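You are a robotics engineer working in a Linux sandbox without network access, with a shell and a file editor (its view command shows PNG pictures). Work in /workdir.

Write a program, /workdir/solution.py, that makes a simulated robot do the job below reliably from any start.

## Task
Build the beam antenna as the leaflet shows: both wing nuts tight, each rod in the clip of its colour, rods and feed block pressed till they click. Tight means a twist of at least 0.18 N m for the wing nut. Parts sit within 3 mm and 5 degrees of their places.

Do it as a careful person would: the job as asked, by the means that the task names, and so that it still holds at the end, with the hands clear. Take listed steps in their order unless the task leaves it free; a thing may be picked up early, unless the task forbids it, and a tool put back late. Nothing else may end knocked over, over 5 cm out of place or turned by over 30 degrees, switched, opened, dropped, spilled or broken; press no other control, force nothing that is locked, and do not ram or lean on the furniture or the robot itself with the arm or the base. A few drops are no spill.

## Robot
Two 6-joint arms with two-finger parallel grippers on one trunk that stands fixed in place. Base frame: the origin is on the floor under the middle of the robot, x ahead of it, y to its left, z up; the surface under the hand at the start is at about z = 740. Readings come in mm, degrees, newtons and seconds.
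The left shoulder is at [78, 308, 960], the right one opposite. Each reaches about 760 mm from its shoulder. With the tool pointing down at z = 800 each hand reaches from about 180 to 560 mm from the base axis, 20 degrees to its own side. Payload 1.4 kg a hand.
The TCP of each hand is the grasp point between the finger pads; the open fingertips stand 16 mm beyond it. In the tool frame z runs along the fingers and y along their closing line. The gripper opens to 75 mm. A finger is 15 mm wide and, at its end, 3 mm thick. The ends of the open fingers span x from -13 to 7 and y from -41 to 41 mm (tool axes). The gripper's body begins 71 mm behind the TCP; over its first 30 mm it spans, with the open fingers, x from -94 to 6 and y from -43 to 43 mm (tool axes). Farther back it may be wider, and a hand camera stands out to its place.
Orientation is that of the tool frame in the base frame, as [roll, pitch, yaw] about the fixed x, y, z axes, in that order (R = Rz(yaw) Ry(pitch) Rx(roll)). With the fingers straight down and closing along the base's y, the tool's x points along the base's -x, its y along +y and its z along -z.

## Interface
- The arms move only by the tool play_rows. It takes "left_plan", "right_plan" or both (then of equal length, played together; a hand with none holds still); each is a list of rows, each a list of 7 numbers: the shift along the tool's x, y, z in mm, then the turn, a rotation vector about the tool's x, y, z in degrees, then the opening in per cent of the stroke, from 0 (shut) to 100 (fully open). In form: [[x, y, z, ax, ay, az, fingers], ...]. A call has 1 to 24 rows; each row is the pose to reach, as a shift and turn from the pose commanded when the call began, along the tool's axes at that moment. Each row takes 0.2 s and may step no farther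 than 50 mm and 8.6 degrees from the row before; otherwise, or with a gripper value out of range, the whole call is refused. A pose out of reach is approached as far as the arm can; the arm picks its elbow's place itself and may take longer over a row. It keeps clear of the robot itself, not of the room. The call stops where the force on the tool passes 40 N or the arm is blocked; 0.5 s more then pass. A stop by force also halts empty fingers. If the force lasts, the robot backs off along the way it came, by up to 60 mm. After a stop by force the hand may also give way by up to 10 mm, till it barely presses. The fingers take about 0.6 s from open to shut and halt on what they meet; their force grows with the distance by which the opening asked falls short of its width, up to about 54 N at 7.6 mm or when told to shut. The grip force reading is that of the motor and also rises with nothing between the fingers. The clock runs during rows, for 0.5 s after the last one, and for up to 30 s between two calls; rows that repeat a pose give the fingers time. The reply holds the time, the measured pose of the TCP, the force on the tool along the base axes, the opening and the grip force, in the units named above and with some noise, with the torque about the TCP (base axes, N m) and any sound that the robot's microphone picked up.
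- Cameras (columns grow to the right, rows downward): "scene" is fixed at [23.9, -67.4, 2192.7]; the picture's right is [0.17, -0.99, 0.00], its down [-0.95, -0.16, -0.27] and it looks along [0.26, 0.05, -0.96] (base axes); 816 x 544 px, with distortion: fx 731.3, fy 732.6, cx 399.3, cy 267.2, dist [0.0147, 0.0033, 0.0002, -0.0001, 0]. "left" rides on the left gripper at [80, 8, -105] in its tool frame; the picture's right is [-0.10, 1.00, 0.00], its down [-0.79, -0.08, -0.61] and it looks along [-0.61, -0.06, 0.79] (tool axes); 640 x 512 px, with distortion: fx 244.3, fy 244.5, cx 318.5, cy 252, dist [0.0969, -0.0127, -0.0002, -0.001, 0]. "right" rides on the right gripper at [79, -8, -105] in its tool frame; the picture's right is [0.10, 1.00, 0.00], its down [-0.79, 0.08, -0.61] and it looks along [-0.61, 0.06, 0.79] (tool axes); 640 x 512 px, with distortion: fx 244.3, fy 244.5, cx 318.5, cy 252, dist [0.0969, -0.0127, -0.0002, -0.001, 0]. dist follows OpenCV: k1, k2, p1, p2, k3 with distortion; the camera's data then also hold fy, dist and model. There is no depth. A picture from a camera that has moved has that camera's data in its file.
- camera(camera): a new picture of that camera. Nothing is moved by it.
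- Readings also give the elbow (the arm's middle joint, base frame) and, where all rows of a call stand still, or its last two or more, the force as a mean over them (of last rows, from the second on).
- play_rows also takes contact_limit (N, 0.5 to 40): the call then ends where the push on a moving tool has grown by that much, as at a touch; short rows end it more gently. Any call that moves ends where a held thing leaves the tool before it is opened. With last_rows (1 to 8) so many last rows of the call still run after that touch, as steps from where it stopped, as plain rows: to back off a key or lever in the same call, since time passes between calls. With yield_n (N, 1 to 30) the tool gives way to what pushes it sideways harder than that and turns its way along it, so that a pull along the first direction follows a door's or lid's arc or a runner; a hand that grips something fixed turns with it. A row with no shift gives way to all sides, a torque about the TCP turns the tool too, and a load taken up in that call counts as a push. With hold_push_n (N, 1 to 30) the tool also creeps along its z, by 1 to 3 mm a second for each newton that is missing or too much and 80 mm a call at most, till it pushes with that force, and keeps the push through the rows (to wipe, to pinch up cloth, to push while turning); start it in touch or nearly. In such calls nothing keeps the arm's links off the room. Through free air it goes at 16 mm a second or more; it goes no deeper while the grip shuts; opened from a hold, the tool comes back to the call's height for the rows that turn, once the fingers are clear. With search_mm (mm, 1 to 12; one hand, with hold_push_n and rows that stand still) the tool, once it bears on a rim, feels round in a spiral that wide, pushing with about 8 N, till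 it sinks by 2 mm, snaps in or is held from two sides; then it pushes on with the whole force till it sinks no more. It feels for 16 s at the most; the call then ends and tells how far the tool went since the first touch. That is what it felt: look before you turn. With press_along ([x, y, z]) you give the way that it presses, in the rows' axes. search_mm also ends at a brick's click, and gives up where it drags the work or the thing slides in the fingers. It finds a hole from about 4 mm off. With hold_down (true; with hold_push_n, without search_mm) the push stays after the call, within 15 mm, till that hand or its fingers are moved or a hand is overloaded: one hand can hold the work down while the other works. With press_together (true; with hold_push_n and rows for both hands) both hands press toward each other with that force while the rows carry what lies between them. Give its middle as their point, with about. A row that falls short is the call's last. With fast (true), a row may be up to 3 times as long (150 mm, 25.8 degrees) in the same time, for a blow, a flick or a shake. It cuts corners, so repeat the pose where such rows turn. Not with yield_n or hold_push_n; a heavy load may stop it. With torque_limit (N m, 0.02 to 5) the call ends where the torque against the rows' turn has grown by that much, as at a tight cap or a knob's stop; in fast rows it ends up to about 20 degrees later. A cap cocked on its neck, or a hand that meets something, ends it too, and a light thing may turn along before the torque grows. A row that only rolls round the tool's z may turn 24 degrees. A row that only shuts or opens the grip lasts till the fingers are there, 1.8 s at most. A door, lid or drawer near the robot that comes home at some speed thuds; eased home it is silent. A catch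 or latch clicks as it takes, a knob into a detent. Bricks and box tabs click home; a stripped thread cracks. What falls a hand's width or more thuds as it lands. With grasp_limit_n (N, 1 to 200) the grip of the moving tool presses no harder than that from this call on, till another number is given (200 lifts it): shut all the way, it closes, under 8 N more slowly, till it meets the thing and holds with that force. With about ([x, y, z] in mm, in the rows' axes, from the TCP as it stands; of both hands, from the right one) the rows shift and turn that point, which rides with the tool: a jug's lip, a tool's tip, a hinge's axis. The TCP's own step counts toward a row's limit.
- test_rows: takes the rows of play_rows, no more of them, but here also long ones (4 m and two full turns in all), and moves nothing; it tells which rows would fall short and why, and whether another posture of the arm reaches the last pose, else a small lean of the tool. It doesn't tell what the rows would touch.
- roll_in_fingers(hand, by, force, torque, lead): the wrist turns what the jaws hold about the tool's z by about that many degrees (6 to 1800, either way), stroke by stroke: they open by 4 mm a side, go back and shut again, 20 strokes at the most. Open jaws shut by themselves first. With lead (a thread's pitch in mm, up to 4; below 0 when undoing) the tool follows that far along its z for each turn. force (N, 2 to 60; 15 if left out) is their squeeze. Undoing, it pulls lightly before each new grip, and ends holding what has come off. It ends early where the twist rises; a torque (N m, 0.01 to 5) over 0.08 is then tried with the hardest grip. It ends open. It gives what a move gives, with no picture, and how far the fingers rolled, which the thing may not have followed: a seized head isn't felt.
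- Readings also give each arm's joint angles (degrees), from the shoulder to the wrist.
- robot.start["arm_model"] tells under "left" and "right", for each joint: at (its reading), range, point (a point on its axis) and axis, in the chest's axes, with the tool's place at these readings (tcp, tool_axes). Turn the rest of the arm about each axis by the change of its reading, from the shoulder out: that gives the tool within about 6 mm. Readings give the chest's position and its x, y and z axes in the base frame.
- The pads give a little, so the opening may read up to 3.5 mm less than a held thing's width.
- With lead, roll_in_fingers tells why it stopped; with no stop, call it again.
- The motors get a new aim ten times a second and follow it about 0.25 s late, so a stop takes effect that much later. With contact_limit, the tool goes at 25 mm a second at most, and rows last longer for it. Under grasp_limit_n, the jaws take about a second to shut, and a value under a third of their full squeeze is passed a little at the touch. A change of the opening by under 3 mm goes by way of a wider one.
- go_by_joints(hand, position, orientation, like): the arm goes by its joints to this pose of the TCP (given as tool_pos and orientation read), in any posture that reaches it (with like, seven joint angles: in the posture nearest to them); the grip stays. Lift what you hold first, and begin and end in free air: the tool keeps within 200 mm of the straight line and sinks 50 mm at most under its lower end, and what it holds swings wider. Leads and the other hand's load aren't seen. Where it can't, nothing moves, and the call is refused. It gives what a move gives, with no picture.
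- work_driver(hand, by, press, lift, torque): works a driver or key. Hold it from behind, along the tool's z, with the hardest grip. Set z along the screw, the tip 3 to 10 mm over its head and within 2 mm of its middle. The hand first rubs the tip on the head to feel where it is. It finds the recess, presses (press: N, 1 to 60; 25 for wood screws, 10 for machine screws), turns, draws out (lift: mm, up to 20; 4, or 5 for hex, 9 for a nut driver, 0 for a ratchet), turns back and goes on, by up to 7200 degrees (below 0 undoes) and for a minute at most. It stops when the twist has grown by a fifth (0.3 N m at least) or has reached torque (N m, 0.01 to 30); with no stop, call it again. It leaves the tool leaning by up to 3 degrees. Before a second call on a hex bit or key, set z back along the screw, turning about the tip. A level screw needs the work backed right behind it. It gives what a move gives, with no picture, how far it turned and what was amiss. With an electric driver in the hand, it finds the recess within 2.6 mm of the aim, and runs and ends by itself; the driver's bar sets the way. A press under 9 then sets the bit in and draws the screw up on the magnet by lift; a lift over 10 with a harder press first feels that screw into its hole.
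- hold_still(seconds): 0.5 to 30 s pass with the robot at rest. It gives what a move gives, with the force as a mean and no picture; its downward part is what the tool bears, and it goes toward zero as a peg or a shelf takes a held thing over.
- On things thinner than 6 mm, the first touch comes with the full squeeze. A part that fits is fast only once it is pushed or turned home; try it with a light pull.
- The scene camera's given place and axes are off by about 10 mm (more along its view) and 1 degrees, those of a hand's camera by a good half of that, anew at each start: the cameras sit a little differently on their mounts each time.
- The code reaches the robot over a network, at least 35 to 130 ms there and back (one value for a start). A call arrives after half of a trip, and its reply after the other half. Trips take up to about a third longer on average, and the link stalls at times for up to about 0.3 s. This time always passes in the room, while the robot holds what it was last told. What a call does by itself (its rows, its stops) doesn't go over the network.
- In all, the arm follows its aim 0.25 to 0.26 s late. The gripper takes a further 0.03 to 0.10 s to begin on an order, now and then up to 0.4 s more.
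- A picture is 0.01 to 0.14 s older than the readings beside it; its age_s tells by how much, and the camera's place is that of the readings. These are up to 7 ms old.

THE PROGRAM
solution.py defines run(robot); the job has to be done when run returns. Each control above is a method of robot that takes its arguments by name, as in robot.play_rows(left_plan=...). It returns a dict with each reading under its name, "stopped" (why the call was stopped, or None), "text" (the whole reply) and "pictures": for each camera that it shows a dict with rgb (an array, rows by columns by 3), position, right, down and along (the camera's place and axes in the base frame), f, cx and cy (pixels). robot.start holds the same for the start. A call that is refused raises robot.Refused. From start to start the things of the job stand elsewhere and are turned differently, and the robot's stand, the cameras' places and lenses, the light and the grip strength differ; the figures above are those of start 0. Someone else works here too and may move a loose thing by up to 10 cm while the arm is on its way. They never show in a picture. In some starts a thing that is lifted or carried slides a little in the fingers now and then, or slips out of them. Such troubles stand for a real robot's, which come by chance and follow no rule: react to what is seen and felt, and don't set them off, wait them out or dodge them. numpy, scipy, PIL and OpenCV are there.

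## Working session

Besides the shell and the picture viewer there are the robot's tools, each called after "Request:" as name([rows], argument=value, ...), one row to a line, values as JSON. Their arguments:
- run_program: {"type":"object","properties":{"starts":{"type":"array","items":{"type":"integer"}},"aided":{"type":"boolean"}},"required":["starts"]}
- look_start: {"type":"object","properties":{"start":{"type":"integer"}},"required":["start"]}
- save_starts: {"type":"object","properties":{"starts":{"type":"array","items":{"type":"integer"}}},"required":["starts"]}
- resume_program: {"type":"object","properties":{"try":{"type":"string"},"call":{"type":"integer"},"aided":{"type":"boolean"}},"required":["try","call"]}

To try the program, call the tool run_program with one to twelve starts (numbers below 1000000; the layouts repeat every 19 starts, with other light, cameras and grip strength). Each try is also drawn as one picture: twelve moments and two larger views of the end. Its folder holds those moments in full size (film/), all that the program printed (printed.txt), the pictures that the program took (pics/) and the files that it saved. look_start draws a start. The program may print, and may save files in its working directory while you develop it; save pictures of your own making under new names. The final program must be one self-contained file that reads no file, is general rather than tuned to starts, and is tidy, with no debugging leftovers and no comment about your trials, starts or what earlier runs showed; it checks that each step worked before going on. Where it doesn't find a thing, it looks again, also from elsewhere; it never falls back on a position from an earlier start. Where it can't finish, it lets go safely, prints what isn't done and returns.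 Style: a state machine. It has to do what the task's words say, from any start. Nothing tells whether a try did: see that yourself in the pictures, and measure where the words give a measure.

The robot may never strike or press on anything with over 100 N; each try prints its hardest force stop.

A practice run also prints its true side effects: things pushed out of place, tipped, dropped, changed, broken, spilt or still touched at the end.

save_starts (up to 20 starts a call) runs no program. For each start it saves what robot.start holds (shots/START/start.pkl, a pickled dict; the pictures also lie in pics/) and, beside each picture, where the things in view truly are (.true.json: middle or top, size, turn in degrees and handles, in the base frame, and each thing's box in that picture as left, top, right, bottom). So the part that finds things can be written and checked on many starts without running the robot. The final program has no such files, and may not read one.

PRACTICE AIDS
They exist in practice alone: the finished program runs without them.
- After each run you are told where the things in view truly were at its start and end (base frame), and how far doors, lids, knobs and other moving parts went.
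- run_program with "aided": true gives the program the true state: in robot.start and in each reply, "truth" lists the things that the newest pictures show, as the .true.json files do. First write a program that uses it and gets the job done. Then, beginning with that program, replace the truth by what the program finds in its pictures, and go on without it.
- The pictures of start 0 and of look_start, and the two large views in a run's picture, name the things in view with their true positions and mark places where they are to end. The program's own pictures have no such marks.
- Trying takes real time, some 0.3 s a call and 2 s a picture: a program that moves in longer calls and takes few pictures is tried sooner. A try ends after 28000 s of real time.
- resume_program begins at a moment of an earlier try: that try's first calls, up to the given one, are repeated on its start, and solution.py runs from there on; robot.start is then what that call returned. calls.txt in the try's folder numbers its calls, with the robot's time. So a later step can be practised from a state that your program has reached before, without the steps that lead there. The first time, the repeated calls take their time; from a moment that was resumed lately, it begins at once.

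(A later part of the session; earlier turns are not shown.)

Request:
run_program(starts=[0,5,7,8,13])

```text
start 0: the program ran to its end; ended at 345 s after 183 calls; force stops 0; side effects: none; picture: runs/027_start0/film.png
truly, at the start (base frame, mm): mast bracket middle [349.0, -61.0, 758.0], turned 78.0 degrees; black antenna rod middle [350.0, 131.0, 768.0], turned 112.0 degrees; white antenna rod middle [565.0, -177.0, 768.0], turned 167.0 degrees; brown antenna rod middle [536.0, 197.0, 764.0], turned 5.0 degrees; red antenna rod middle [492.0, -386.0, 764.0], turned -18.0 degrees; orange antenna rod middle [305.0, 249.0, 764.0], turned 140.0 degrees; yellow antenna rod middle [593.0, -388.0, 764.0], turned 168.0 degrees; green antenna rod middle [547.0, 352.0, 764.0], turned -104.0 degrees; blue antenna rod middle [382.0, -430.0, 764.0], turned -177.0 degrees; purple feed block middle [369.0, -215.0, 767.0], turned 140.0 degrees; wing nut middle [532.0, 28.0, 762.0], turned 104.0 degrees; wing nut middle [389.0, -168.0, 762.0], turned 59.0 degrees; teal t-shirt middle [379.0, 585.0, 778.0], its own corners (two of the hem, then the upper outer ends) [[388.0, 707.0, 746.0], [369.0, 559.0, 745.0], [436.0, 579.0, 745.0], [403.0, 623.0, 750.0]], the middle of its top edge [405.0, 628.0, 770.0], 18% lying open; laundry basket middle [375.0, 590.0, 780.0], turned -90.0 degrees; antenna boom middle [460.0, -30.0, 782.0], turned -90.0 degrees; beam antenna work board middle [435.0, -30.0, 759.0], turned -90.0 degrees
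truly, at the end (base frame, mm): mast bracket middle [461.0, 160.0, 792.0], turned 90.0 degrees; black antenna rod middle [350.0, 131.0, 768.0], turned 112.0 degrees; white antenna rod middle [565.0, -177.0, 768.0], turned 167.0 degrees; brown antenna rod middle [536.0, 197.0, 764.0], turned 5.0 degrees; red antenna rod middle [492.0, -386.0, 764.0], turned -18.0 degrees; orange antenna rod middle [305.0, 249.0, 764.0], turned 140.0 degrees; yellow antenna rod middle [593.0, -388.0, 764.0], turned 168.0 degrees; green antenna rod middle [547.0, 352.0, 764.0], turned -104.0 degrees; blue antenna rod middle [382.0, -430.0, 764.0], turned -177.0 degrees; purple feed block middle [369.0, -215.0, 767.0], turned 140.0 degrees; wing nut middle [461.0, 189.0, 806.0], turned -44.0 degrees; wing nut middle [460.0, 131.0, 805.0], turned -49.0 degrees; teal t-shirt middle [379.0, 585.0, 778.0], its own corners (two of the hem, then the upper outer ends) [[388.0, 707.0, 746.0], [369.0, 559.0, 745.0], [436.0, 579.0, 745.0], [403.0, 623.0, 750.0]], the middle of its top edge [405.0, 628.0, 770.0], 18% lying open; laundry basket middle [375.0, 590.0, 780.0], turned -90.0 degrees; folded teal t-shirt middle [638.0, 519.0, 771.0], turned -89.0 degrees; folded teal t-shirt middle [635.0, 522.0, 750.0], turned -91.0 degrees
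Not done: black, white, feed, brown, red, orange, yellow, green, blue. Last problem: None.
cpu 47 MB 179 31:L bracket

start 5: the program ran to its end; ended at 299 s after 158 calls; force stops 0; side effects: none; picture: runs/027_start5/film.png
truly, at the start (base frame, mm): mast bracket middle [305.0, 102.0, 758.0], turned 139.0 degrees; black antenna rod middle [580.0, 237.0, 764.0], turned -180.0 degrees; white antenna rod middle [356.0, -390.0, 768.0], turned -174.0 degrees; brown antenna rod middle [516.0, 320.0, 764.0], turned -4.0 degrees; red antenna rod middle [453.0, -386.0, 764.0], turned -8.0 degrees; orange antenna rod middle [347.0, 267.0, 764.0], turned -71.0 degrees; yellow antenna rod middle [613.0, -256.0, 762.0], turned 114.0 degrees; green antenna rod middle [470.0, 358.0, 768.0], turned 0.0 degrees; blue antenna rod middle [273.0, -219.0, 764.0], turned 174.0 degrees; purple feed block middle [244.0, -347.0, 755.0], turned 133.0 degrees; wing nut middle [524.0, -124.0, 762.0], turned 13.0 degrees; wing nut middle [403.0, 96.0, 762.0], turned 151.0 degrees; antenna boom middle [460.0, 20.0, 782.0], turned -90.0 degrees; beam antenna work board middle [435.0, 20.0, 759.0], turned -90.0 degrees
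truly, at the end (base frame, mm): mast bracket middle [460.0, 209.0, 792.0], turned 90.0 degrees; black antenna rod middle [580.0, 237.0, 764.0], turned -180.0 degrees; white antenna rod middle [356.0, -390.0, 768.0], turned -174.0 degrees; brown antenna rod middle [516.0, 320.0, 764.0], turned -4.0 degrees; red antenna rod middle [453.0, -386.0, 764.0], turned -8.0 degrees; orange antenna rod middle [347.0, 267.0, 764.0], turned -71.0 degrees; yellow antenna rod middle [622.0, -269.0, 752.0], turned 50.0 degrees; green antenna rod middle [470.0, 358.0, 768.0], turned 0.0 degrees; blue antenna rod middle [273.0, -219.0, 764.0], turned 174.0 degrees; purple feed block middle [244.0, -347.0, 755.0], turned 133.0 degrees; wing nut middle [460.0, 238.0, 805.0], turned -34.0 degrees; wing nut middle [460.0, 180.0, 805.0], turned 135.0 degrees; teal t-shirt middle [379.0, 635.0, 778.0], its own corners (two of the hem, then the upper outer ends) [[388.0, 757.0, 746.0], [369.0, 609.0, 745.0], [436.0, 629.0, 745.0], [403.0, 673.0, 750.0]], the middle of its top edge [405.0, 678.0, 770.0], 18% lying open; laundry basket middle [375.0, 640.0, 780.0], turned -90.0 degrees
Not done: black, white, feed, brown, red, orange, yellow, green, blue. Last problem: None.
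cpu 35 MB 179

start 7: the program ran to its end; ended at 330 s after 161 calls; force stops 0; side effects: none; picture: runs/027_start7/film.png
truly, at the start (base frame, mm): mast bracket middle [375.0, 170.0, 758.0], turned 25.0 degrees; black antenna rod middle [406.0, 340.0, 762.0], turned -149.0 degrees; white antenna rod middle [272.0, -197.0, 768.0], turned 173.0 degrees; brown antenna rod middle [579.0, 302.0, 762.0], turned 162.0 degrees; red antenna rod middle [516.0, -293.0, 764.0], turned 88.0 degrees; orange antenna rod middle [275.0, 240.0, 764.0], turned 168.0 degrees; yellow antenna rod middle [596.0, -398.0, 764.0], turned 158.0 degrees; green antenna rod middle [470.0, 308.0, 768.0], turned 0.0 degrees; blue antenna rod middle [352.0, -445.0, 764.0], turned -22.0 degrees; purple feed block middle [580.0, -214.0, 767.0], turned -144.0 degrees; wing nut middle [329.0, 71.0, 762.0], turned -135.0 degrees; wing nut middle [412.0, -87.0, 762.0], turned 149.0 degrees; antenna boom middle [460.0, -30.0, 782.0], turned -90.0 degrees; beam antenna work board middle [435.0, -30.0, 759.0], turned -90.0 degrees
truly, at the end (base frame, mm): mast bracket middle [461.0, 162.0, 792.0], turned 90.0 degrees; black antenna rod middle [406.0, 340.0, 762.0], turned -149.0 degrees; white antenna rod middle [272.0, -197.0, 768.0], turned 173.0 degrees; brown antenna rod middle [579.0, 302.0, 762.0], turned 162.0 degrees; red antenna rod middle [516.0, -293.0, 764.0], turned 88.0 degrees; orange antenna rod middle [275.0, 240.0, 764.0], turned 168.0 degrees; yellow antenna rod middle [596.0, -398.0, 764.0], turned 158.0 degrees; green antenna rod middle [470.0, 308.0, 768.0], turned 0.0 degrees; blue antenna rod middle [352.0, -445.0, 764.0], turned -22.0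 degrees; purple feed block middle [580.0, -214.0, 767.0], turned -144.0 degrees; wing nut middle [461.0, 190.0, 806.0], turned 136.0 degrees; wing nut middle [460.0, 132.0, 805.0], turned -49.0 degrees; teal t-shirt middle [379.0, 585.0, 778.0], its own corners (two of the hem, then the upper outer ends) [[388.0, 707.0, 746.0], [369.0, 559.0, 745.0], [436.0, 579.0, 745.0], [403.0, 623.0, 750.0]], the middle of its top edge [405.0, 628.0, 770.0], 18% lying open; laundry basket middle [375.0, 590.0, 780.0], turned -90.0 degrees; folded teal t-shirt middle [638.0, 519.0, 771.0], turned -89.0 degrees; folded teal t-shirt middle [635.0, 522.0, 750.0], turned -91.0 degrees
Not done: black, white, feed, brown, red, orange, yellow, green, blue. Last problem: None.
cpu 95 MB 201

start 8: the program ran to its end; ended at 306 s after 156 calls; force stops 0; side effects: none; picture: runs/027_start8/film.png
truly, at the start (base frame, mm): mast bracket middle [368.0, 6.0, 758.0], turned 79.0 degrees; black antenna rod middle [400.0, 208.0, 768.0], turned 0.0 degrees; white antenna rod middle [252.0, -332.0, 756.0], turned 175.0 degrees; brown antenna rod middle [581.0, 266.0, 764.0], turned -89.0 degrees; red antenna rod middle [587.0, -486.0, 764.0], turned 170.0 degrees; orange antenna rod middle [296.0, 168.0, 764.0], turned 20.0 degrees; yellow antenna rod middle [385.0, -552.0, 764.0], turned 95.0 degrees; green antenna rod middle [434.0, 189.0, 762.0], turned -170.0 degrees; blue antenna rod middle [415.0, -434.0, 762.0], turned 25.0 degrees; purple feed block middle [287.0, -450.0, 767.0], turned -165.0 degrees; wing nut middle [528.0, -113.0, 762.0], turned 44.0 degrees; wing nut middle [246.0, -78.0, 750.0], turned 15.0 degrees; antenna boom middle [460.0,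 -130.0, 782.0], turned -90.0 degrees; beam antenna work board middle [435.0, -130.0, 759.0], turned -90.0 degrees
truly, at the end (base frame, mm): mast bracket middle [460.0, 60.0, 792.0], turned 90.0 degrees; black antenna rod middle [400.0, 208.0, 768.0], turned 0.0 degrees; white antenna rod middle [252.0, -332.0, 756.0], turned 175.0 degrees; brown antenna rod middle [581.0, 266.0, 764.0], turned -89.0 degrees; red antenna rod middle [587.0, -486.0, 764.0], turned 170.0 degrees; orange antenna rod middle [296.0, 168.0, 764.0], turned 20.0 degrees; yellow antenna rod middle [385.0, -552.0, 764.0], turned 95.0 degrees; green antenna rod middle [434.0, 189.0, 762.0], turned -166.0 degrees; blue antenna rod middle [415.0, -435.0, 762.0], turned 22.0 degrees; purple feed block middle [287.0, -450.0, 767.0], turned -165.0 degrees; wing nut middle [460.0, 89.0, 806.0], turned 128.0 degrees; wing nut middle [460.0, 31.0, 805.0], turned 36.0 degrees; teal t-shirt middle [379.0, 485.0, 778.0], its own corners (two of the hem, then the upper outer ends) [[388.0, 607.0, 746.0], [369.0, 459.0, 745.0], [436.0, 479.0, 745.0], [403.0, 523.0, 750.0]], the middle of its top edge [405.0, 528.0, 770.0], 18% lying open; laundry basket middle [375.0, 490.0, 780.0], turned -90.0 degrees; antenna boom middle [460.0, -129.0, 782.0], turned -90.0 degrees; folded teal t-shirt middle [638.0, 419.0, 771.0], turned -89.0 degrees
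Not done: black, white, feed, brown, red, orange, yellow, green, blue. Last problem: None.
cpu 45 MB 180

start 13: the program ran to its end; ended at 324 s after 176 calls; force stops 0; side effects: none; picture: runs/027_start13/film.png
truly, at the start (base frame, mm): mast bracket middle [377.0, 56.0, 758.0], turned -3.0 degrees; black antenna rod middle [343.0, 371.0, 752.0], turned 5.0 degrees; white antenna rod middle [400.0, -244.0, 768.0], turned -35.0 degrees; brown antenna rod middle [692.0, 319.0, 764.0], turned 93.0 degrees; red antenna rod middle [562.0, -338.0, 764.0], turned 13.0 degrees; orange antenna rod middle [411.0, 143.0, 764.0], turned 58.0 degrees; yellow antenna rod middle [633.0, -306.0, 764.0], turned 11.0 degrees; green antenna rod middle [528.0, 415.0, 764.0], turned -171.0 degrees; blue antenna rod middle [500.0, -268.0, 768.0], turned 0.0 degrees; purple feed block middle [469.0, -60.0, 767.0], turned -160.0 degrees; wing nut middle [475.0, -13.0, 762.0], turned 173.0 degrees; wing nut middle [630.0, -92.0, 762.0], turned -98.0 degrees; antenna boom middle [560.0, 70.0, 782.0], turned -90.0 degrees; beam antenna work board middle [535.0, 70.0, 759.0], turned -90.0 degrees
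truly, at the end (base frame, mm): mast bracket middle [560.0, 259.0, 792.0], turned 90.0 degrees; black antenna rod middle [343.0, 371.0, 752.0], turned 5.0 degrees; white antenna rod middle [400.0, -244.0, 768.0], turned -35.0 degrees; brown antenna rod middle [453.0, 305.0, 764.0], turned 21.0 degrees; red antenna rod middle [562.0, -338.0, 764.0], turned 13.0 degrees; orange antenna rod middle [411.0, 143.0, 764.0], turned 58.0 degrees; yellow antenna rod middle [633.0, -306.0, 764.0], turned 11.0 degrees; green antenna rod middle [528.0, 415.0, 764.0], turned -171.0 degrees; blue antenna rod middle [500.0, -268.0, 768.0], turned 0.0 degrees; purple feed block middle [469.0, -60.0, 767.0], turned -160.0 degrees; wing nut middle [560.0, 230.0, 806.0], turned 6.0 degrees; wing nut middle [560.0, 288.0, 806.0], turned 5.0 degrees; teal t-shirt middle [479.0, 685.0, 778.0], its own corners (two of the hem, then the upper outer ends) [[488.0, 807.0, 746.0], [469.0, 659.0, 745.0], [536.0, 679.0, 745.0], [503.0, 723.0, 750.0]], the middle of its top edge [505.0, 727.0, 770.0], 18% lying open; laundry basket middle [475.0, 690.0, 780.0], turned -90.0 degrees
Not done: black, white, feed, brown, red, orange, yellow, green, blue. Last problem: None.
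cpu 51 MB 180
```

```bash
cd /workdir; for s in 0 5 7 8 13; do echo == $s; grep -E "tap|started|tug|fast|turned|TROUBLE|LOST|STATE.*(RECOVER)" runs/027_start$s/log.txt | cut -c1-170; done
```

```text
== 0
[31 85.2]    LOST bracket [-110.73  -31.1   752.  ]
[53 127.3]    tap 1 [ 0.75 -0.27  0.  ] [-0.  0.] [-0.64 -0.08  0.62  0.02  0.41  0.16] [-0.8 -0.1  5.5] False
[73 152.7]    tap 1 [ 4.77 -0.22  0.  ] [-0.  0.] [ 3.68 -0.64  0.33  0.21  0.26 -0.2 ] [-0.9  0.   5.5] False
[74 156.1]    started 80 [-0.04 -1.59  0.16 -0.65 -0.23  0.24] [-1.5  0.2  2. ] [0.01 0.02 0.02]
[76 158.6]    tug [ 5.08  0.19  4.15  0.17  0.08 -0.13] [-1.8  0.9  0.1]
[77 160.0]    tug [-6.57 -1.32  3.7   0.18  0.13  0.03] [ 2.  -0.7  0.6]
[77 160.0]    fast False
[85 170.3]    tap 1 [ 0.77 -0.22  0.  ] [-0.  0.] [-2.54  0.83 -0.34  0.19  0.31  0.11] [-0.4  0.2  5.3] False
[89 174.4]    tap 2 [ 2.17 -0.68 -0.06] [ 0. -0.] [0.73 0.07 0.2  0.14 0.16 0.32] [-0.3 -0.1  4.7] False
[90 177.8]    started 80 [ 1.07 -1.45  0.4  -0.58 -0.07 -0.08] [-1.8  0.1  0. ] [0.   0.03 0.  ]
[92 180.1]    tug [ 6.85 -1.22  2.61 -0.19  0.13 -0.08] [-2.1  0.9 -0.7]
[93 181.4]    tug [-7.42  0.52  3.68  0.3   0.27 -0.04] [ 1.3 -0.8  0. ]
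[93 181.4]    fast False
[101 192.0]    tap 1 [ 0.77 -0.22  0.  ] [-0.  0.] [-2.    1.42 -0.17  0.02  0.43  0.18] [-0.4  0.2  4.6] False
[105 195.9]    tap 2 [ 1.87 -1.   -0.1 ] [ 0. -0.] [ 1.1  -0.26  0.36  0.18  0.13  0.09] [0.  0.3 5.3] False
[106 199.2]    started 80 [-0.55 -3.14  0.52 -0.48 -0.1  -0.12] [-2.1 -0.3  1.8] [ 0.03  0.05 -0.01]
[108 201.7]    tug [ 6.   -0.48  1.82  0.1   0.04 -0.  ] [-0.5  0.  -0.1]
[109 203.1]    tug [-2.06  0.21  0.5   0.09 -0.78  0.09] [ 3.1  0.3 -0.8]
[110 204.6]    fast True
[112 207.2]    tug [ 1.08  0.08  0.59  0.26  1.39 -0.17] [-2.1  0.5 -0.7]
[113 208.5]    tug [-2.31  0.21  0.63  0.14 -0.74 -0.14] [ 2.  -0.5 -2.1]
[114 210.1]    fast again True
[123 230.0]    turned 184.28 False None [0.4 0.8 1.8] [-0.16 -0.04  0.04]
[132 249.8]    turned 184.12 False None [ 1.  -0.1 -0.4] [-0.25 -0.05  0.06]
[152 278.2]    tap 1 [-2.07  2.68  0.  ] [-0.  0.] [-2.93  2.74 -0.22  0.26  0.17  0.14] [-1.1  0.4  4.5] False
[153 283.3]    started 155 [ 0.29  0.92 -0.96 -0.61  0.09  0.61] [-2.1  0.3  0.8] [-0.02  0.06  0.08]
[155 285.8]    tug [ 1.95  0.03 -0.13 -0.14  0.92 -0.27] [-3.2  0.4 -2.1]
[156 287.1]    tug [-1.31  0.41 -0.12 -0.16 -0.84 -0.07] [ 3.1  0.9 -1.5]
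[157 288.9]    fast True
[159 291.4]    tug [ 2.39  0.21 -0.42  0.04  0.84 -0.17] [-2.3  0.  -1.2]
[160 292.8]    tug [-0.39  0.47 -0.28  0.05 -0.98  0.01] [ 3.4  0.9 -1.1]
[161 294.6]    fast again True
[170 315.0]    turned 194.37 False None [ 2.2 -1.1  0. ] [ 0.01 -0.01  0.01]
[179 334.7]    turned 179.61 False None [1.7 0.  0.2] [-0.02  0.    0.02]
== 5
[44 91.0]    tap 1 [ 0.78 -0.18  0.  ] [-0.  0.] [-0.01 -0.48  0.81  0.43  0.2  -0.03] [-0.1 -0.5  3. ] False
[82 150.6]    tap 1 [ 4.79 -0.13  0.  ] [-0.  0.] [ 5.85 -0.01  0.6  -0.13 -0.04  0.07] [ 0.4 -1.   4.2] False
[84 156.6]    started 170 [ 0.51  0.65  1.15  0.21 -0.42  0.39] [ 1.7 -0.2  1.4] [-0.03  0.06  0.02]
[86 158.9]    tug [0.48 0.43 1.07 0.23 1.23 0.14] [-1.5  1.7 -0.7]
[87 160.3]    tug [-2.27  0.35  1.21 -0.11 -0.91  0.1 ] [ 2.2 -0.2 -1.3]
[88 161.8]    fast True
[90 164.4]    tug [0.62 0.34 1.04 0.31 1.5  0.05] [-2.5  0.6 -1.3]
[91 165.7]    tug [-2.35  0.43  1.32  0.06 -0.9   0.11] [ 1.9 -0.4 -2. ]
[92 167.3]    fast again True
[101 189.0]    turned 179.21 False None [0.8 0.  0.5] [-0.08 -0.04  0.05]
[110 208.7]    turned 179.63 False None [1.8 0.1 1. ] [-0.12  0.04  0.03]
[127 233.0]    tap 1 [-2.03  2.77  0.  ] [-0.  0.] [-3.09  2.24  0.45  0.1   0.09 -0.14] [ 1.6 -0.5  4.8] False
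[128 238.3]    started 145 [-0.32  1.92  0.05  0.26 -0.31  0.52] [-0.5  0.1  0.5] [-0.06  0.05  0.09]
[130 240.8]    tug [0.54 1.96 0.13 0.32 1.26 0.41] [-2.4  0.5 -0.2]
[131 242.2]    tug [-1.99  2.31  0.5   0.17 -0.67  0.18] [ 2.3 -0.4 -2.5]
[132 243.8]    fast True
[134 246.3]    tug [0.83 1.69 0.38 0.29 1.54 0.11] [-1.6  0.3 -0.8]
[135 247.7]    tug [-2.29  2.16  0.42  0.2  -0.81  0.18] [ 2.3  0.2 -1.9]
[136 249.2]    fast again True
[145 269.0]    turned 179.77 False None [ 1.  -1.3  0.2] [0.01 0.04 0.04]
[154 288.8]    turned 184.86 False None [ 1.2 -0.3 -0.2] [-0.05  0.04  0.05]
== 7
[58 147.9]    tap 1 [ 0.75 -0.27  0.  ] [-0.  0.] [0.56 0.43 0.6  0.2  0.06 0.16] [-0.2 -1.3  2.2] False
[81 177.5]    tap 1 [ 4.77 -0.22  0.  ] [-0.  0.] [ 3.86 -0.2  -0.09  0.4   0.17  0.02] [1.1 0.1 4.2] False
[82 180.6]    started 75 [ 0.39 -0.79  0.23 -0.13 -0.49  0.45] [ 0.9 -0.3  2.1] [-0.1   0.03  0.06]
[84 183.1]    tug [ 0.52 -0.33  0.08  0.18  1.15  0.21] [-2.3 -0.3  0.6]
[85 184.5]    tug [-2.   -0.17  0.84 -0.11 -0.99  0.17] [ 3.1 -0.5 -2.6]
[86 186.2]    fast True
[88 188.8]    tug [ 1.07 -0.24  0.08  0.09  1.23 -0.08] [-2.1  0.  -1.8]
[89 190.1]    tug [-2.07 -0.27  0.99  0.03 -0.71  0.09] [ 3.5 -0.6 -3.2]
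[90 191.7]    fast again True
[99 211.8]    turned 179.83 False None [ 0.6 -0.4 -0.3] [-0.02 -0.03  0.01]
[109 233.0]    turned 179.44 False None [ 1.2  0.1 -0.2] [-0.17 -0.03  0.07]
[128 262.5]    tap 1 [-2.07  2.68  0.  ] [-0.  0.] [-2.71  2.57 -0.45  0.38  0.16 -0.11] [ 1.5 -0.4  3.7] False
[129 267.2]    started 140 [-0.75  0.16 -0.81  0.21 -0.1   0.63] [ 1.1 -0.3  1.5] [-0.03  0.08  0.03]
[131 269.7]    tug [ 0.22  0.4  -0.63  0.37  1.54  0.29] [-1.5  0.9 -2.3]
[132 271.1]    tug [-2.2   0.44 -0.27  0.19 -0.48  0.24] [ 3.1  0.  -3. ]
[133 272.7]    fast True
[135 275.4]    tug [-0.46  1.14 -0.74  0.26  1.31  0.18] [-2.   0.  -0.6]
[136 276.8]    tug [-2.36  1.42 -0.17  0.27 -0.71  0.23] [ 3.6  0.1 -0.9]
[137 278.3]    fast again True
[146 297.9]    turned 179.4 False None [ 1.5 -0.9 -1. ] [-0.02 -0.03  0.04]
[157 319.9]    turned 179.49 False None [ 2.2 -0.4  0. ] [-0.1  -0.03  0.06]
== 8
[45 102.4]    tap 1 [ 0.69 -0.41  0.  ] [-0.  0.] [-0.81  0.84  0.6   0.13  0.46  0.12] [-1.6  0.1  3.4] False
[68 137.6]    tap 1 [4.57 0.57 0.  ] [-0.  0.] [ 6.42  0.47  3.05  0.44 -0.48  0.05] [-1.4 -1.4 -0.8] False
[69 140.7]    started 65 [ 1.74  0.1  -0.09  0.19 -0.22  0.12] [-1.3 -2.7  1. ] [ 0.11 -0.05  0.04]
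[71 143.1]    tug [ 6.39  0.31  2.66 -0.18  0.11  0.08] [-1.9 -2.8  0.1]
[72 144.7]    tug [-8.72  0.77  2.63 -0.31  0.01  0.19] [ 2.6  2.  -0.5]
[72 144.7]    fast False
[80 154.9]    tap 1 [0.56 0.57 0.  ] [-0.  0.] [ 0.49 -0.2  -0.32 -0.14 -0.08 -0.03] [-3.3 -1.7  2.5] False
[81 157.8]    started 70 [ 0.64  0.46  0.41 -0.16 -0.54  0.59] [-1.5 -2.   0.2] [-0.38  0.02  0.02]
[83 160.1]    tug [ 2.43  1.93 -0.03 -0.44  0.78  0.61] [-2.5 -2.3 -1.7]
[84 161.5]    tug [-1.88  0.68  0.92 -0.25 -1.15  0.01] [ 4.2  4.6 -0.6]
[85 163.2]    fast True
[87 165.7]    tug [ 2.27  1.68  0.85 -0.39  0.71  0.42] [-0.7  1.9  0.2]
[88 167.1]    tug [-1.69  0.88  1.37 -0.19 -1.02 -0.06] [ 4.5  3.9 -0.9]
[89 168.7]    fast again True
[97 190.2]    turned 149.33 False None [ 0.7 -0.9  0.4] [-0.15 -0.05  0.03]
[106 209.8]    turned 179.21 False None [ 2.1 -0.6 -0.5] [0.   0.   0.06]
[125 238.2]    tap 1 [-2.13  2.56  0.  ] [-0.  0.] [-3.64  2.95 -0.42  0.24  0.22 -0.04] [-0.3 -0.5  4.4] False
[126 243.6]    started 160 [-0.11  0.95 -0.92 -0.1   0.01  0.52] [-2.7  1.8  0.1] [ 0.   -0.02  0.04]
[128 246.2]    tug [ 1.45  0.26 -0.45  0.42  1.11  0.07] [-3.2  0.8 -1. ]
[129 247.5]    tug [-1.64  0.96 -0.18  0.27 -1.09  0.23] [ 3.4 -0.9 -0.3]
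[130 249.3]    fast True
[132 251.8]    tug [ 1.65  0.15 -0.37  0.61  1.17 -0.14] [-2.6  0.9 -2.1]
[133 253.2]    tug [-1.64  0.88 -0.3  -0.01 -0.97  0.17] [ 4.3 -1.  -0.7]
[134 254.7]    fast again True
[143 275.7]    turned 194.31 False None [-0.5  0.9  0.2] [-0.07 -0.03  0.06]
[152 295.4]    turned 179.4 False None [-0.8  0.9  0. ] [-0.09  0.03  0.  ]
== 13
[46 106.5]    tap 1 [ 0.8  -0.07  0.  ] [-0.  0.] [-0.61  0.74  0.64  0.04  0.12  0.07] [ 0.6 -1.2  2.7] False
[107 199.7]    tap 1 [ 4.8  -0.02  0.  ] [-0.  0.] [ 4.66  0.43 -0.37 -0.12  0.01  0.48] [0.1 1.1 3.9] False
[108 203.0]    started 85 [ 1.07 -0.87 -1.54  0.13 -0.08  0.07] [-5.1 -0.8  0.2] [0.12 0.   0.05]
[110 205.3]    tug [-3.65 -0.88 -9.48  0.22  3.37 -0.2 ] [ 0.2  1.1 -2.1]
[111 206.8]    tug [13.56 -0.2  16.06  0.12 -5.49 -0.28] [-0.3 -2.2 -1.2]
[112 209.6]    fast True
[114 212.0]    tug [-0.38  0.1  -7.61  0.11  2.39 -0.08] [-0.8 -0.9 -1.2]
[115 213.4]    tug [13.54 -0.21 14.56  0.1  -5.07 -0.02] [-0.7 -0.7  0.3]
[116 215.9]    fast again True
[123 230.2]    turned 89.64 False None [-2.9 -1.  -1.1] [ 0.05 -0.02  0.02]
[130 244.3]    turned 89.87 False None [ 0.3 -0.2 -0.8] [ 0.   -0.03  0.05]
[148 269.8]    tap 1 [-2.01  2.89  0.  ] [-0.  0.] [-2.78  2.11  0.05 -0.11  0.1  -0.1 ] [-0.3  0.5  3.6] False
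[149 273.2]    started 85 [ 0.69 -0.54 -0.71  0.28 -0.12  0.34] [-3.9  0.9  0.4] [-0.12  0.03  0.06]
[151 275.5]    tug [ 3.82  0.78 -0.96  0.32  0.87  0.09] [ 0.5  0.9 -2.1]
[152 276.8]    tug [ 7.34 -0.54  8.46 -0.13 -3.36  0.03] [-0.9 -1.6  0. ]
[153 278.9]    fast True
[155 281.4]    tug [ 4.2   0.49 -0.44  0.24  0.77  0.02] [-2.9  1.1 -0.6]
[156 282.8]    tug [10.11 -0.27 12.34 -0.35 -4.5   0.09] [-0.1 -1.5  1.1]
[157 285.4]    fast again True
[164 299.5]    turned 89.86 False None [2.5 0.4 1. ] [0.02 0.06 0.02]
[173 315.9]    turned 89.63 False None [-3.2 -0.1  0.8] [0.05 0.   0.07]
```

```bash
cd /workdir && python dev/calls.py 027_start13 105 118 | cut -c1-260; cat dev/calls.py; cat src/e_chain.py
```

```text
105 cam
106 l play 7 [ 9.7 -5.6 14.  -0.7  1.1  0.   0. ] -> [560.4, 287.7, 819.1] w 30.8 49.8 F [0.1, 1.1, 3.9]   
107 cam
108 l play 13 [-5.   7.1 -6.5 28.3 -1.7 80.3  0. ] -> [562.8, 292.2, 821.1] w 30.8 50.3 F [-5.1, -0.8, 0.2]   
109 l play 3 [ -6.4   2.9 -20.9  -1.7  -0.2   0.5   0. ] -> [562.6, 292.5, 823.3] w 30.8 50.1 F [0.8, -1.5, -2.8]   
110 l play 3 [-2.3  3.  16.   1.8  0.1  0.2  0. ] -> [558.6, 289.7, 814.9] w 30.8 50.0 F [0.2, 1.1, -2.1]   
111 l play 5 [  4.5 -12.3 -11.2  -1.5  -0.1  -1.    0. ] -> [575.2, 292.9, 837.0] w 30.8 49.5 F [-0.3, -2.2, -1.2]   
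112 l play 11 [ 1.7  3.3 19.9  1.8  0.9  0.2  0. ] -> [561.5, 290.4, 821.4] w 30.8 49.9 F [-0.7, -0.7, 1.6]   
113 l play 3 [  1.5   1.8 -10.6  -0.5  -0.8   0.    0. ] -> [562.7, 292.9, 821.8] w 30.8 50.0 F [-1.1, -1.1, -1.2]   
114 l play 4 [-7.6  6.   2.   0.2  0.   0.1  0. ] -> [561.8, 290.2, 816.5] w 30.8 50.8 F [-0.8, -0.9, -1.2]   
115 l play 4 [  4.6 -11.7 -11.2  -1.5  -0.1  -0.3   0. ] -> [575.3, 292.9, 836.0] w 30.8 50.4 F [-0.7, -0.7, 0.3]   
116 l play 10 [ 1.7  3.9 20.   1.8  0.9  0.9  0. ] -> [561.7, 290.3, 821.3] w 30.8 50.5 F [0.0, 0.2, 2.8]   
117 l play 3 [ 0.   0.   0.   0.   0.   0.  57.1] -> [560.8, 290.7, 818.3] w 42.8 0.0 F [-1.3, 0.4, 0.3]   
118 l play 6 [ -2.9  -0.3 -23.7  -0.2  -0.8  -0.8  57.1] -> [558.2, 292.7, 825.5] w 42.8 0.4 F [-0.2, 0.5, -0.5]   
import pickle,sys,numpy as np
np.set_printoptions(precision=1,suppress=True,linewidth=200)
C=pickle.load(open(f'/workdir/runs/{sys.argv[1]}/calls.pkl','rb'))
for n in range(int(sys.argv[2]),int(sys.argv[3])+1):
    name,k,r=C[n-1]
    if name=='camera': print(n,'cam'); continue
    h=k.get('hand') or ('left' if 'left_plan' in k else 'right'); p=np.array(k.get(h+'_plan',[[0]*7]))
    print(n,h[0],name[:4],len(p),p[-1],'->',r[h+'_tool_pos'],'w',r[h+'_grip_width'],r[h+'_finger_force'],'F',r[h+'_wrist_force'],r.get('heard') or '',(r['stopped'] or '')[:70],'OOR' if 'out of reach' in r['text'] else '')


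# ---------------------------------------------------------------------------- arm geometry


def wrap(degrees):
    return (degrees + 180) % 360 - 180


class Chain:
    """The joints of one arm as its readings describe them, in the robot's base frame."""

    # Points of the hand, and how far the robot keeps each from its cross beam and from the shoulder.
    OUTLINE = np.array([(0, -38, 12, 1), (0, 38, 12, 1), (84, 0, -119, 1), (-40, -13, -69, 1), (-40, 13, -69, 1),
                        (-45, 0, -167, 1)])
    BERTHS = np.array([36, 36, 52, 96, 96, 73])

    def __init__(self, model, chest):
        used = [i for i, (low, high) in enumerate(model["range"]) if high > low]
        self.used, self.at, self.limits = used, np.array(model["at"])[used], np.array(model["range"])[used]
        self.points, self.axes = np.array(model["point"])[used] + chest, unit(np.array(model["axis"])[used])
        self.home = frame(model["tool_axes"][0], model["tool_axes"][2], np.array(model["tcp"]) + chest)
        self.wrist = self.points[5] + self.axes[5] * ((self.points[4] - self.points[5]) @ self.axes[5])

    def forward(self, joints):
        """For rows of joint angles: the tool's poses, and each joint's axis and a point on it."""
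        turns = np.radians(np.atleast_2d(joints) - self.at)
        T = np.tile(np.eye(4), (len(turns), 1, 1))
        axes, points = [], []
        for axis, point, t in zip(self.axes, self.points, turns.T):
            axes.append(T[:, :3, :3] @ axis)
            points.append(T[:, :3, :3] @ point + T[:, :3, 3])
            K = cross(np.eye(3), axis)
            step = np.tile(np.eye(4), (len(turns), 1, 1))
            step[:, :3, :3] += np.sin(t)[:, None, None] * K + (1 - np.cos(t))[:, None, None] * (K @ K)
            step[:, :3, 3] = point - step[:, :3, :3] @ point
            T = T @ step
        return T @ self.home, np.stack(axes, 1), np.stack(points, 1)

    def solve(self, poses):
        """The elbow-up joint angles for rows of poses. Out of reach, the elbow's angle falls below its range."""
        def flat(v, radial):
            return (v * radial).sum(-1) + 1j * v[..., 2]

        normal, base = self.axes[1], self.points[0]
        ahead = cross(normal, Z)
        shoulder, elbow, hinge, wrist = (flat(p - base, ahead) for p in (*self.points[1:4], self.wrist))
        upper, fore, link, along = elbow - shoulder, hinge - elbow, wrist - hinge, self.home[:3, 2]
        goal = poses[:, :3, :3] @ carry(inverse(self.home), self.wrist) + poses[:, :3, 3] - base
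        radial = unit(goal * [1, 1, 0])
        pitch = np.exp(1j * np.angle(flat(poses[:, :3, 2], radial) / flat(along, ahead)))
        span = flat(goal, radial) - link * pitch - shoulder
        cosine = (abs(span) ** 2 - abs(upper) ** 2 - abs(fore) ** 2) / (2 * abs(upper * fore))
        bend = np.angle(fore / upper) + np.arccos(cosine.clip(-1, 1))
        lift = -np.angle(span / (upper + fore * np.exp(-1j * bend)))
        swing = np.angle((radial[:, 0] + 1j * radial[:, 1]) / (ahead[0] + 1j * ahead[1])) * self.axes[0, 2]
        lean = np.arcsin((poses[:, :3, 2] * cross(Z, radial)).sum(1).clip(-1, 1)) - np.arcsin(along @ normal)
        pin = flat(self.axes[4], ahead) * pitch
        pin = np.einsum("nij,ni->nj", poses[:, :3, :3], pin.real[:, None] * radial + pin.imag[:, None] * Z)
        roll = np.radians(heading(self.axes[4] @ self.home[:3, :3])) - np.arctan2(pin[:, 1], pin[:, 0])
        joints = wrap(self.at + np.degrees(np.column_stack([
            swing, lift, bend, -np.angle(pitch) - lift - bend, lean * np.sign(cross(self.axes[4], along) @ normal),
            roll * np.sign(self.axes[5] @ along)])))
        joints[:, 2] -= 200 * np.maximum(cosine - 1, 0)
        return joints

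    def room(self, joints):
        """How many degrees each posture has left to a limit, to a stretched elbow or to the robot's own body."""
        low, high = self.limits.T
        room = np.minimum(joints - np.maximum(low, [-180, -180, 30, -180, 15, -180]),
                          np.minimum(high, [180, 180, 180, 180, 165, 180]) - joints).min(-1)
        tools = self.forward(joints[room > -6])[0]
        x, y, z = tools[:, :3].transpose(1, 0, 2) @ self.OUTLINE.T - self.points[0][:, None, None]
        gaps = np.minimum(np.hypot(np.maximum(x - 80, 0), np.maximum(z + 77, 0)), np.hypot(x, y) - 37) - self.BERTHS
        room[room > -6] = np.minimum(room[room > -6], gaps.min(1) / 2 - 2)
        return room

    def weights(self, joints):
        """Roughly the torque that gravity puts on each joint, in N m."""
        tool, axes, points = self.forward(joints)
        hand = tool[:, :3, :3] @ [-44, 0, -120] + tool[:, :3, 3]
        torque = np.zeros((len(tool), 6))
        for weight, place, count in ((7.8, points[:, 2], 2), (8.8, points[:, 3], 3), (8.8, hand, 6)):
            torque[:, :count] += (axes * cross(place[:, None] - points, -weight * Z)).sum(2)[:, :count] / 1000
        return torque


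def differences(A, B):
    turns = Rotation.from_matrix(A[:, :3, :3] @ B[:, :3, :3].transpose(0, 2, 1)).as_rotvec()
    return np.c_[A[:, :3, 3] - B[:, :3, 3], np.degrees(turns)]


class Calibration:
    """Where a hand and its camera truly are on the bench, learnt from the pictures.

    The unknowns, six each: the arm's stand; each joint's offset, sag, backlash and scale; the camera's mount.
    """

    DOUBT = np.r_[25, 25, 12, 1.2, 1.2, 2.5, [2] * 6, 0.1, 0.3, 0.3, 0.7, 0.7, 0.7, [0.06] * 6, [1] * 6,
                  5, 4, 6, 0.6, 0.6, 0.6]
    USUAL = np.r_[[0] * 18, -0.17, -0.03, -0.03, -0.03, -0.06, -0.03, [0] * 12]
    GRAIN = np.diag([0.15, 0.15, 0.15, 0.04, 0.04, 0.04]) ** 2

    def __init__(self, chain, stand, mount):
        self.chain, self.given_stand, self.given_mount = chain, stand @ shift(chain.points[0]), mount
        self.values, self.covariance = self.USUAL.copy(), np.diag(self.DOUBT ** 2)
        self.sights, self.glances = [], []

    @property
    def stand(self):
        return nudge(self.given_stand, self.values[:6]) @ shift(-self.chain.points[0])

    @property
    def mount(self):
        return nudge(self.given_mount, self.values[30:])

    @property
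    def usual_errors(self):
        return self.errors(np.array([0, 60, 80, 40, 90, 0.0]), 0)[0]

    def terms(self, joints, slack):
        joints = np.atleast_2d(joints)
        return np.stack([np.ones_like(joints), self.chain.weights(joints), np.clip(slack / 0.2, -1, 1) + 0 * joints,
                         (joints - [0, 40, 90, 40, 90, 0]) / 100], 1)

    def errors(self, joints, slack):
        return (self.terms(joints, slack) * self.values[6:30].reshape(4, 6)).sum(1)

    def tools(self, joints, slack=0.0):
        return self.stand @ self.chain.forward(joints + self.errors(joints, slack))[0]

    def joints(self, poses, slack=0.0):
        """The readings at which the tool truly has these poses."""
        true = self.chain.solve(inverse(self.stand) @ poses)
        return true - self.errors(true - self.errors(true, slack), slack)

    def cameras(self, joints, slack):
        """The camera's poses, and how they change with the unknowns."""
        stand, terms = self.stand, self.terms(joints, slack)
        tool, axes, points = self.chain.forward(joints + (terms * self.values[6:30].reshape(4, 6)).sum(1))
        tool, axes, points = stand @ tool, axes @ stand[:3, :3].T, carry(stand, points)
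        camera = tool @ self.mount
        eye = camera[:, None, :3, 3]
        J = np.zeros((len(camera), 36, 6))
        J[:, :6] = np.eye(6)
        J[:, 3:6, :3] = np.radians(cross(np.eye(3), eye - points[:, :1]))
        turns = np.concatenate([np.radians(cross(axes, eye - points)), axes], 2)
        J[:, 6:30] = (terms[..., None] * turns[:, None]).reshape(-1, 24, 6)
        J[:, 30:33, :3] = J[:, 33:, 3:] = tool[:, :3, :3].transpose(0, 2, 1)
        return camera, J.transpose(0, 2, 1)

    def expect(self, joints, slack):
        camera, J = self.cameras(joints, slack)
        return camera[0], J[0] @ self.covariance @ J[0].T + 6 * self.GRAIN

    def trust(self, information):
        return information @ np.linalg.inv(2 * np.eye(6) + self.GRAIN @ information)

    def add_sight(self, joints, slack, camera, information):
        """A picture of the board put the camera at this pose on the bench."""
        self.sights.append((joints, slack, camera, self.trust(information)))
        self.update()

    def add_glance(self, mount, information):
        """A picture of the fingers put the camera at this pose in the tool frame."""
        self.glances.append((mount, self.trust(information) / (1 + len(self.glances) / 4)))
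        self.update()

    def update(self):
        for _ in range(3):
            H = np.diag(1 / self.DOUBT ** 2)
            pull = H @ (self.USUAL - self.values)
            rows = [(difference(mount, self.mount), np.eye(36)[30:], W) for mount, W in self.glances]
            if self.sights:
                joints, slack, seen, trust = (np.array(part) for part in zip(*self.sights))
                camera, J = self.cameras(joints, slack)
                rows += zip(differences(seen, camera), J, trust)
            for off, J, W in rows:
                misfit = off @ np.linalg.solve(np.eye(6) + W @ J @ self.covariance @ J.T, W) @ off
                W = W / (1 + misfit / 25)
                H, pull = H + J.T @ W @ J, pull + J.T @ W @ off
            covariance = np.linalg.inv(H)
            self.values = self.values + covariance @ pull
        self.covariance = covariance
```

```bash
cd /workdir && cat dev/drive.py && cat dev/exp.py && ls runs/027_start13/cp | sort -n | tr '\n' ' ' && python - <<'E'
import pickle,numpy as np
np.set_printoptions(precision=1,suppress=True,linewidth=200)
C=pickle.load(open('/workdir/runs/027_start13/calls.pkl','rb'))
for n in range(104,126):
    name,k,r=C[n-1]
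    if name=='camera': continue
    print(n,r['left_joint angles'],r['left_tool_pos'],r['left_orientation'],r['t'])
E
```

```text
"""runs the real state machine with logs and checkpoints"""
from exp import *
import resource
def install(R,stop=None):
    def log(*a):
        if a[0]=='STATE':
            st,b=a[1:]; R.log('==',st.name,b.name if st.name not in('CHOOSE','SEEK') else '',f'cpu {time.process_time():.0f}')
            if st.name in('CHOOSE','TIGHTEN','INSERT','START_NUT','SEEK','CARRY'): save(R,b,st)
            if R.truth and st.name in('CHOOSE','TIGHTEN','INSERT','SEEK') and b.name: R.log('   truth',*truth_of(R,b.name))
            if stop and stop(b,st): raise StopIteration
            return
        if a[0]=='look':
            v=a[-1]; a=a[:-1]; b=R.builder; keep(v,dict(n=R.n,name=b.name,load=b.arm.load,loose=dict(b.bench.loose),boom=b.bench.boom,mounted=dict(b.bench.mounted),opening=b.arm.opening))
        if a[0] in('TROUBLE','LOST'): R.events.append(f"{R.n}:{a[0][0]} {str(a[1])[:50]}")
        R.log('  ',*a)
    LOG[0]=log; R.events=[]
def truth_of(R,name):
    k={'bracket':'bracket','feed':'feed'}.get(name,name.split()[0]); b=R.origin
    return [((np.array(t['centre'])-b).tolist(),t['yaw'],t['tilt']) for t in R.truth if k in t['name']]
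def save(R,b,st):
    tabs={k:(g.places,g.table) for k,g in b.grasps.items()}; r=b.route; views=b.views; d=None
    for g in b.grasps.values(): g.places=g.table=None
    for a in b.arms: a.robot=None; a.reply={k:v for k,v in a.reply.items() if k not in('pictures','truth')}
    b.robot=None; b.views=[]; b.route=r and (r.name,r.early,r.away_from)
    os.makedirs('cp',exist_ok=True); pickle.dump((b,st),open(f'cp/{R.n}.pkl','wb'))
    for k,g in b.grasps.items(): g.places,g.table=tabs[k]
    for a in b.arms: a.robot=R
    b.robot=R; b.route=r; b.views=views
def load_cp(path,R=None):
    b,st=pickle.load(open(path,'rb')); b.robot=R
    for a in b.arms: a.robot=R
    if b.route and b.route[0] in b.todo:
        n,early,away=b.route; b.route=Route(b.grasps[kind_of(n)],b.bench,n,b.todo[:b.todo.index(n)] if early else (),away)
    else: b.route=None
    return b,st
def driver(resume=None,stop=None):
    def run(robot):
        R=Rec(robot); install(R,stop); s=int(os.getcwd().split('start')[-1]); st=State.LOCATE
        from truth import layout
        R.origin=layout(s)[1]; R.events=[]
        try:
            if resume: b,st=load_cp(f'/workdir/runs/{resume[0]}/cp/{resume[1]}.pkl',R); R.n=resume[1]
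            else: b=Builder(R)
            R.builder=b; b.run(st)
        except StopIteration: print('stopped')
        except Exception: R.log(traceback.format_exc()); print(traceback.format_exc()[-400:])
        R.save(); print('cpu',round(time.process_time()),'MB',resource.getrusage(0).ru_maxrss//1024,*R.events[:6],sep=' ')
    return run
"""harness for experiments"""
from load import *
import traceback
class Rec:
    """records the calls"""
    def __init__(s,robot): s.r=robot; s.start=robot.start; s.Refused=robot.Refused; s.n=0; s.f=open('log.txt','w'); s.calls=[]; s.truth=robot.start.get('truth'); s.t=0
    def __getattr__(s,name):
        def call(**k):
            r=getattr(s.r,name)(**k); s.n+=1; s.t=r.get('t',s.t)
            if r.get('truth'): s.truth=r['truth']
            s.calls.append((name,k,{a:b for a,b in r.items() if a!='pictures'})); return r
        return call
    def log(s,*a): print(f'[{s.n} {s.t}]',*a,file=s.f,flush=True)
    def save(s): pickle.dump(s.calls,open('calls.pkl','wb'))
def down(p,yaw=0,tilt=0,side=0): return shift(p)@turn(yaw*Z)@turn(-tilt*Y)@turn(side*X)@np.diag([-1.,1,-1,1])
def pack(v):
    return dict(png=cv2.imencode('.png',v.rgb)[1],lens=v.lens,dist=v.dist,pose=v.pose,blind=np.packbits(v.blind),**{k:getattr(v,k) for k in('found','tool','surprise','note','doubt') if hasattr(v,k)})
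def unpack(d):
    v=View.__new__(View); v.__dict__.update(d); v.rgb=cv2.imdecode(d['png'],1); v.blind=np.unpackbits(d['blind']).reshape(v.rgb.shape[:2])>0; v.tones=cv2.GaussianBlur(v.rgb,(0,0),.6); v.odd=None; return v
def loadviews(run):
    out=[]
    with open(f'/workdir/runs/{run}/views.pkl','rb') as f:
        while True:
            try: out.append(unpack(pickle.load(f)))
            except EOFError: return out
def keep(v,note=None):
    v.note=note
    with open('views.pkl','ab') as f: pickle.dump(pack(v),f)
    return v
def wrapper(f):
    def run(robot):
        R=Rec(robot)
        try: f(R)
        except Exception: R.log(traceback.format_exc()); print(traceback.format_exc()[-600:])
        R.save(); print('cpu',round(time.process_time()),'t',R.t)
    return run
def checkpoint(R,name,arms,**more):
    rob={h:a.robot for h,a in arms.items()}
    for a in arms.values(): a.robot=None; a.reply={k:v for k,v in a.reply.items() if k!='pictures'}
    pickle.dump((R.n,arms,more),open(f'/workdir/dev/cp_{name}.pkl','wb')); print('checkpoint',name,R.n)
    for h,a in arms.items(): a.robot=rob[h]
def restore(R,name):
    n,arms,more=pickle.load(open(f'/workdir/dev/cp_{name}.pkl','rb')); R.n=n
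    for a in arms.values(): a.robot=R
    return arms,more
def things(R):
    """bench poses (upright parts) from the truth"""
    T={}
    for t in R.start['truth']: T.setdefault(t['name'],[]).append(t)
    b=np.array(T['antenna boom'][0]['centre'])*[1,1,0]; out={}
    for k,L in T.items():
        n=k.split()[0] if 'rod' in k else {'mast bracket':'bracket','wing nut':'nut','purple feed block':'feed'}.get(k)
        for i,t in enumerate(L):
            if n: out[n+(str(i) if n=='nut' else '')]=shift(np.array(t['centre'])-b)@turn(t['yaw']*Z)@shift(0,0,-t['size'][2]/2)
    return out,b
def tell(R,name,b):
    return [((np.array(t['centre'])-b).tolist(),t['yaw'],t['tilt']) for t in R.truth if name in t['name']]
def said(r): return {k:v for k,v in r.items() if not k.startswith(('left_','right_','chest','truth','text','pictures','left joints','right joints'))}
def grasp(c,closing,tilt,depth):
    """tool pose in the part frame"""
    y=np.array(closing,float); T=frame(cross(y,-Z),-Z,c)
    return T@turn(tilt*Y*-1)@shift(0,0,depth-16)
def lifted(a,goal,lift=12,pace=.8,**k):
    q=a.solve(goal)[0]; s=np.linspace(0,1,30)[1:,None]
    a.travel(a.joints+(q-a.joints)*(s*s*(3-2*s))+np.sin(np.pi*s)*[0,-lift,lift/3,0,0,0],pace,**k)
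def pick(R,a,shape,P,G,width,others=()):
    lifted(a,P@G@shift(0,0,-45),opening=width+18,rest=2)
    v=keep(a.look(),'pre'); P2,f,_=fit(shape,P,[v],[4,4,.5,1,1,5],(10,6,3,2)); R.log('seen',round(f,2),difference(P2,P)); P=P2
    a.slide(P@G,.35); off=a.settle(P@G,1.,3,height=1.2); R.log('at',off)
    a.grip(0,4); R.log('grip',a.opening,a.reply[a.side+'_finger_force'],a.force)
    H=inverse(a.pose)@P; H=shift(0,-carry(H,G[:3,3]+G[:3,2]*16)[1],0)@H
    a.slide(shift(0,0,45)@a.pose,.4,rest=2)
    return inhand(R,a,shape,H)[0]
def inhand(R,a,shape,H,note='held',scene=FIXTURE):
    v=a.look(scene,held=(shape,H)); blind=v.blind; hide_hand(v,v.tool,a.opening,1)
    pose=v.pose; v.pose=a.calibration.mount
    H2,f,I=fit(shape,H,[v],[2,.5,1.5,1,4,1.5],(6,4,2,2)); v.pose=pose; R.log('in hand',round(f,2),difference(H2@shift(shape.middle),H@shift(shape.middle)),'fixture',round(v.found,2),v.surprise)
    keep(v,(note,H2)); return H2,v
def boomfit(R,v,B,others,shape=BOOM):
    B2,f,I=fit(shape,B,[v],[1,1.5,.3,.1,.3,.2],(4,2,2),others,pivot=v.tool[:3,3]); R.log('boom',round(f,2),carry(B2,v.tool[:3,3])-v.tool[:3,3]); return B2
27.pkl 39.pkl 41.pkl 51.pkl 59.pkl 67.pkl 80.pkl 88.pkl 100.pkl 102.pkl 117.pkl 124.pkl 131.pkl 132.pkl 141.pkl 143.pkl 158.pkl 165.pkl 174.pkl 104 [1.1, 52.5, 0.0, 62.2, 49.0, 90.1, 0.3] [562.0, 290.7, 829.6] [-180.0, 16.2, 179.2] 197.4
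106 [1.4, 53.2, 0.0, 63.3, 47.7, 90.3, 0.8] [560.4, 287.7, 819.1] [179.9, 15.8, 179.4] 199.7
108 [-0.7, 65.4, 0.0, 39.1, 77.0, 70.4, -86.2] [562.8, 292.2, 821.1] [-177.0, 19.4, 95.3] 203.0
109 [-0.8, 65.5, 0.0, 38.5, 77.6, 70.5, -86.3] [562.6, 292.5, 823.3] [-177.0, 19.4, 95.2] 204.1
110 [-0.4, 71.5, 0.0, 28.8, 84.7, 70.5, -86.5] [558.6, 289.7, 814.9] [-173.5, 19.0, 95.9] 205.3
111 [-0.8, 60.4, 0.0, 45.3, 70.6, 70.4, -86.6] [575.2, 292.9, 837.0] [177.3, 19.8, 93.1] 206.8
112 [-0.5, 64.8, 0.0, 40.3, 76.5, 70.6, -86.3] [561.5, 290.4, 821.4] [-177.1, 19.3, 94.9] 209.6
113 [-0.8, 65.9, 0.0, 38.1, 77.9, 70.4, -86.5] [562.7, 292.9, 821.8] [-176.8, 19.4, 95.2] 210.7
114 [-0.5, 71.0, 0.0, 29.4, 83.6, 70.5, -86.4] [561.8, 290.2, 816.5] [-174.5, 19.2, 95.7] 212.0
115 [-0.8, 61.2, 0.0, 44.0, 71.5, 70.4, -86.4] [575.3, 292.9, 836.0] [177.7, 19.8, 93.5] 213.4
116 [-0.5, 64.9, 0.0, 40.2, 76.6, 70.6, -86.4] [561.7, 290.3, 821.3] [-177.0, 19.3, 94.9] 215.9
117 [-0.5, 65.5, 0.0, 39.6, 76.9, 70.5, -86.4] [560.8, 290.7, 818.3] [-176.5, 19.3, 95.0] 217.3
118 [-0.8, 66.8, 0.0, 35.5, 80.9, 70.4, -86.6] [558.2, 292.7, 825.5] [-175.4, 19.3, 95.5] 219.1
119 [1.5, 50.6, 0.0, 65.0, 48.0, 91.7, 5.0] [556.5, 288.0, 832.7] [179.8, 16.5, -176.3] 223.9
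121 [1.8, 51.8, 0.0, 67.7, 44.1, 91.9, 4.8] [555.8, 286.5, 812.0] [179.5, 16.5, -176.7] 225.5
122 [1.9, 51.9, 0.0, 67.6, 44.1, 92.3, 4.8] [556.2, 286.8, 811.2] [179.1, 16.5, -176.9] 226.8
123 [-0.9, 64.8, 0.0, 42.0, 74.7, 69.8, -86.6] [561.6, 291.2, 813.7] [-177.1, 20.1, 95.1] 230.2
124 [-0.9, 65.3, 0.0, 41.1, 75.7, 69.8, -86.8] [560.8, 291.5, 813.8] [-176.7, 20.1, 95.0] 231.5
125 [-0.6, 66.0, 0.0, 37.3, 79.9, 69.9, -86.9] [557.4, 289.2, 824.5] [-175.5, 19.9, 95.1] 233.3
```

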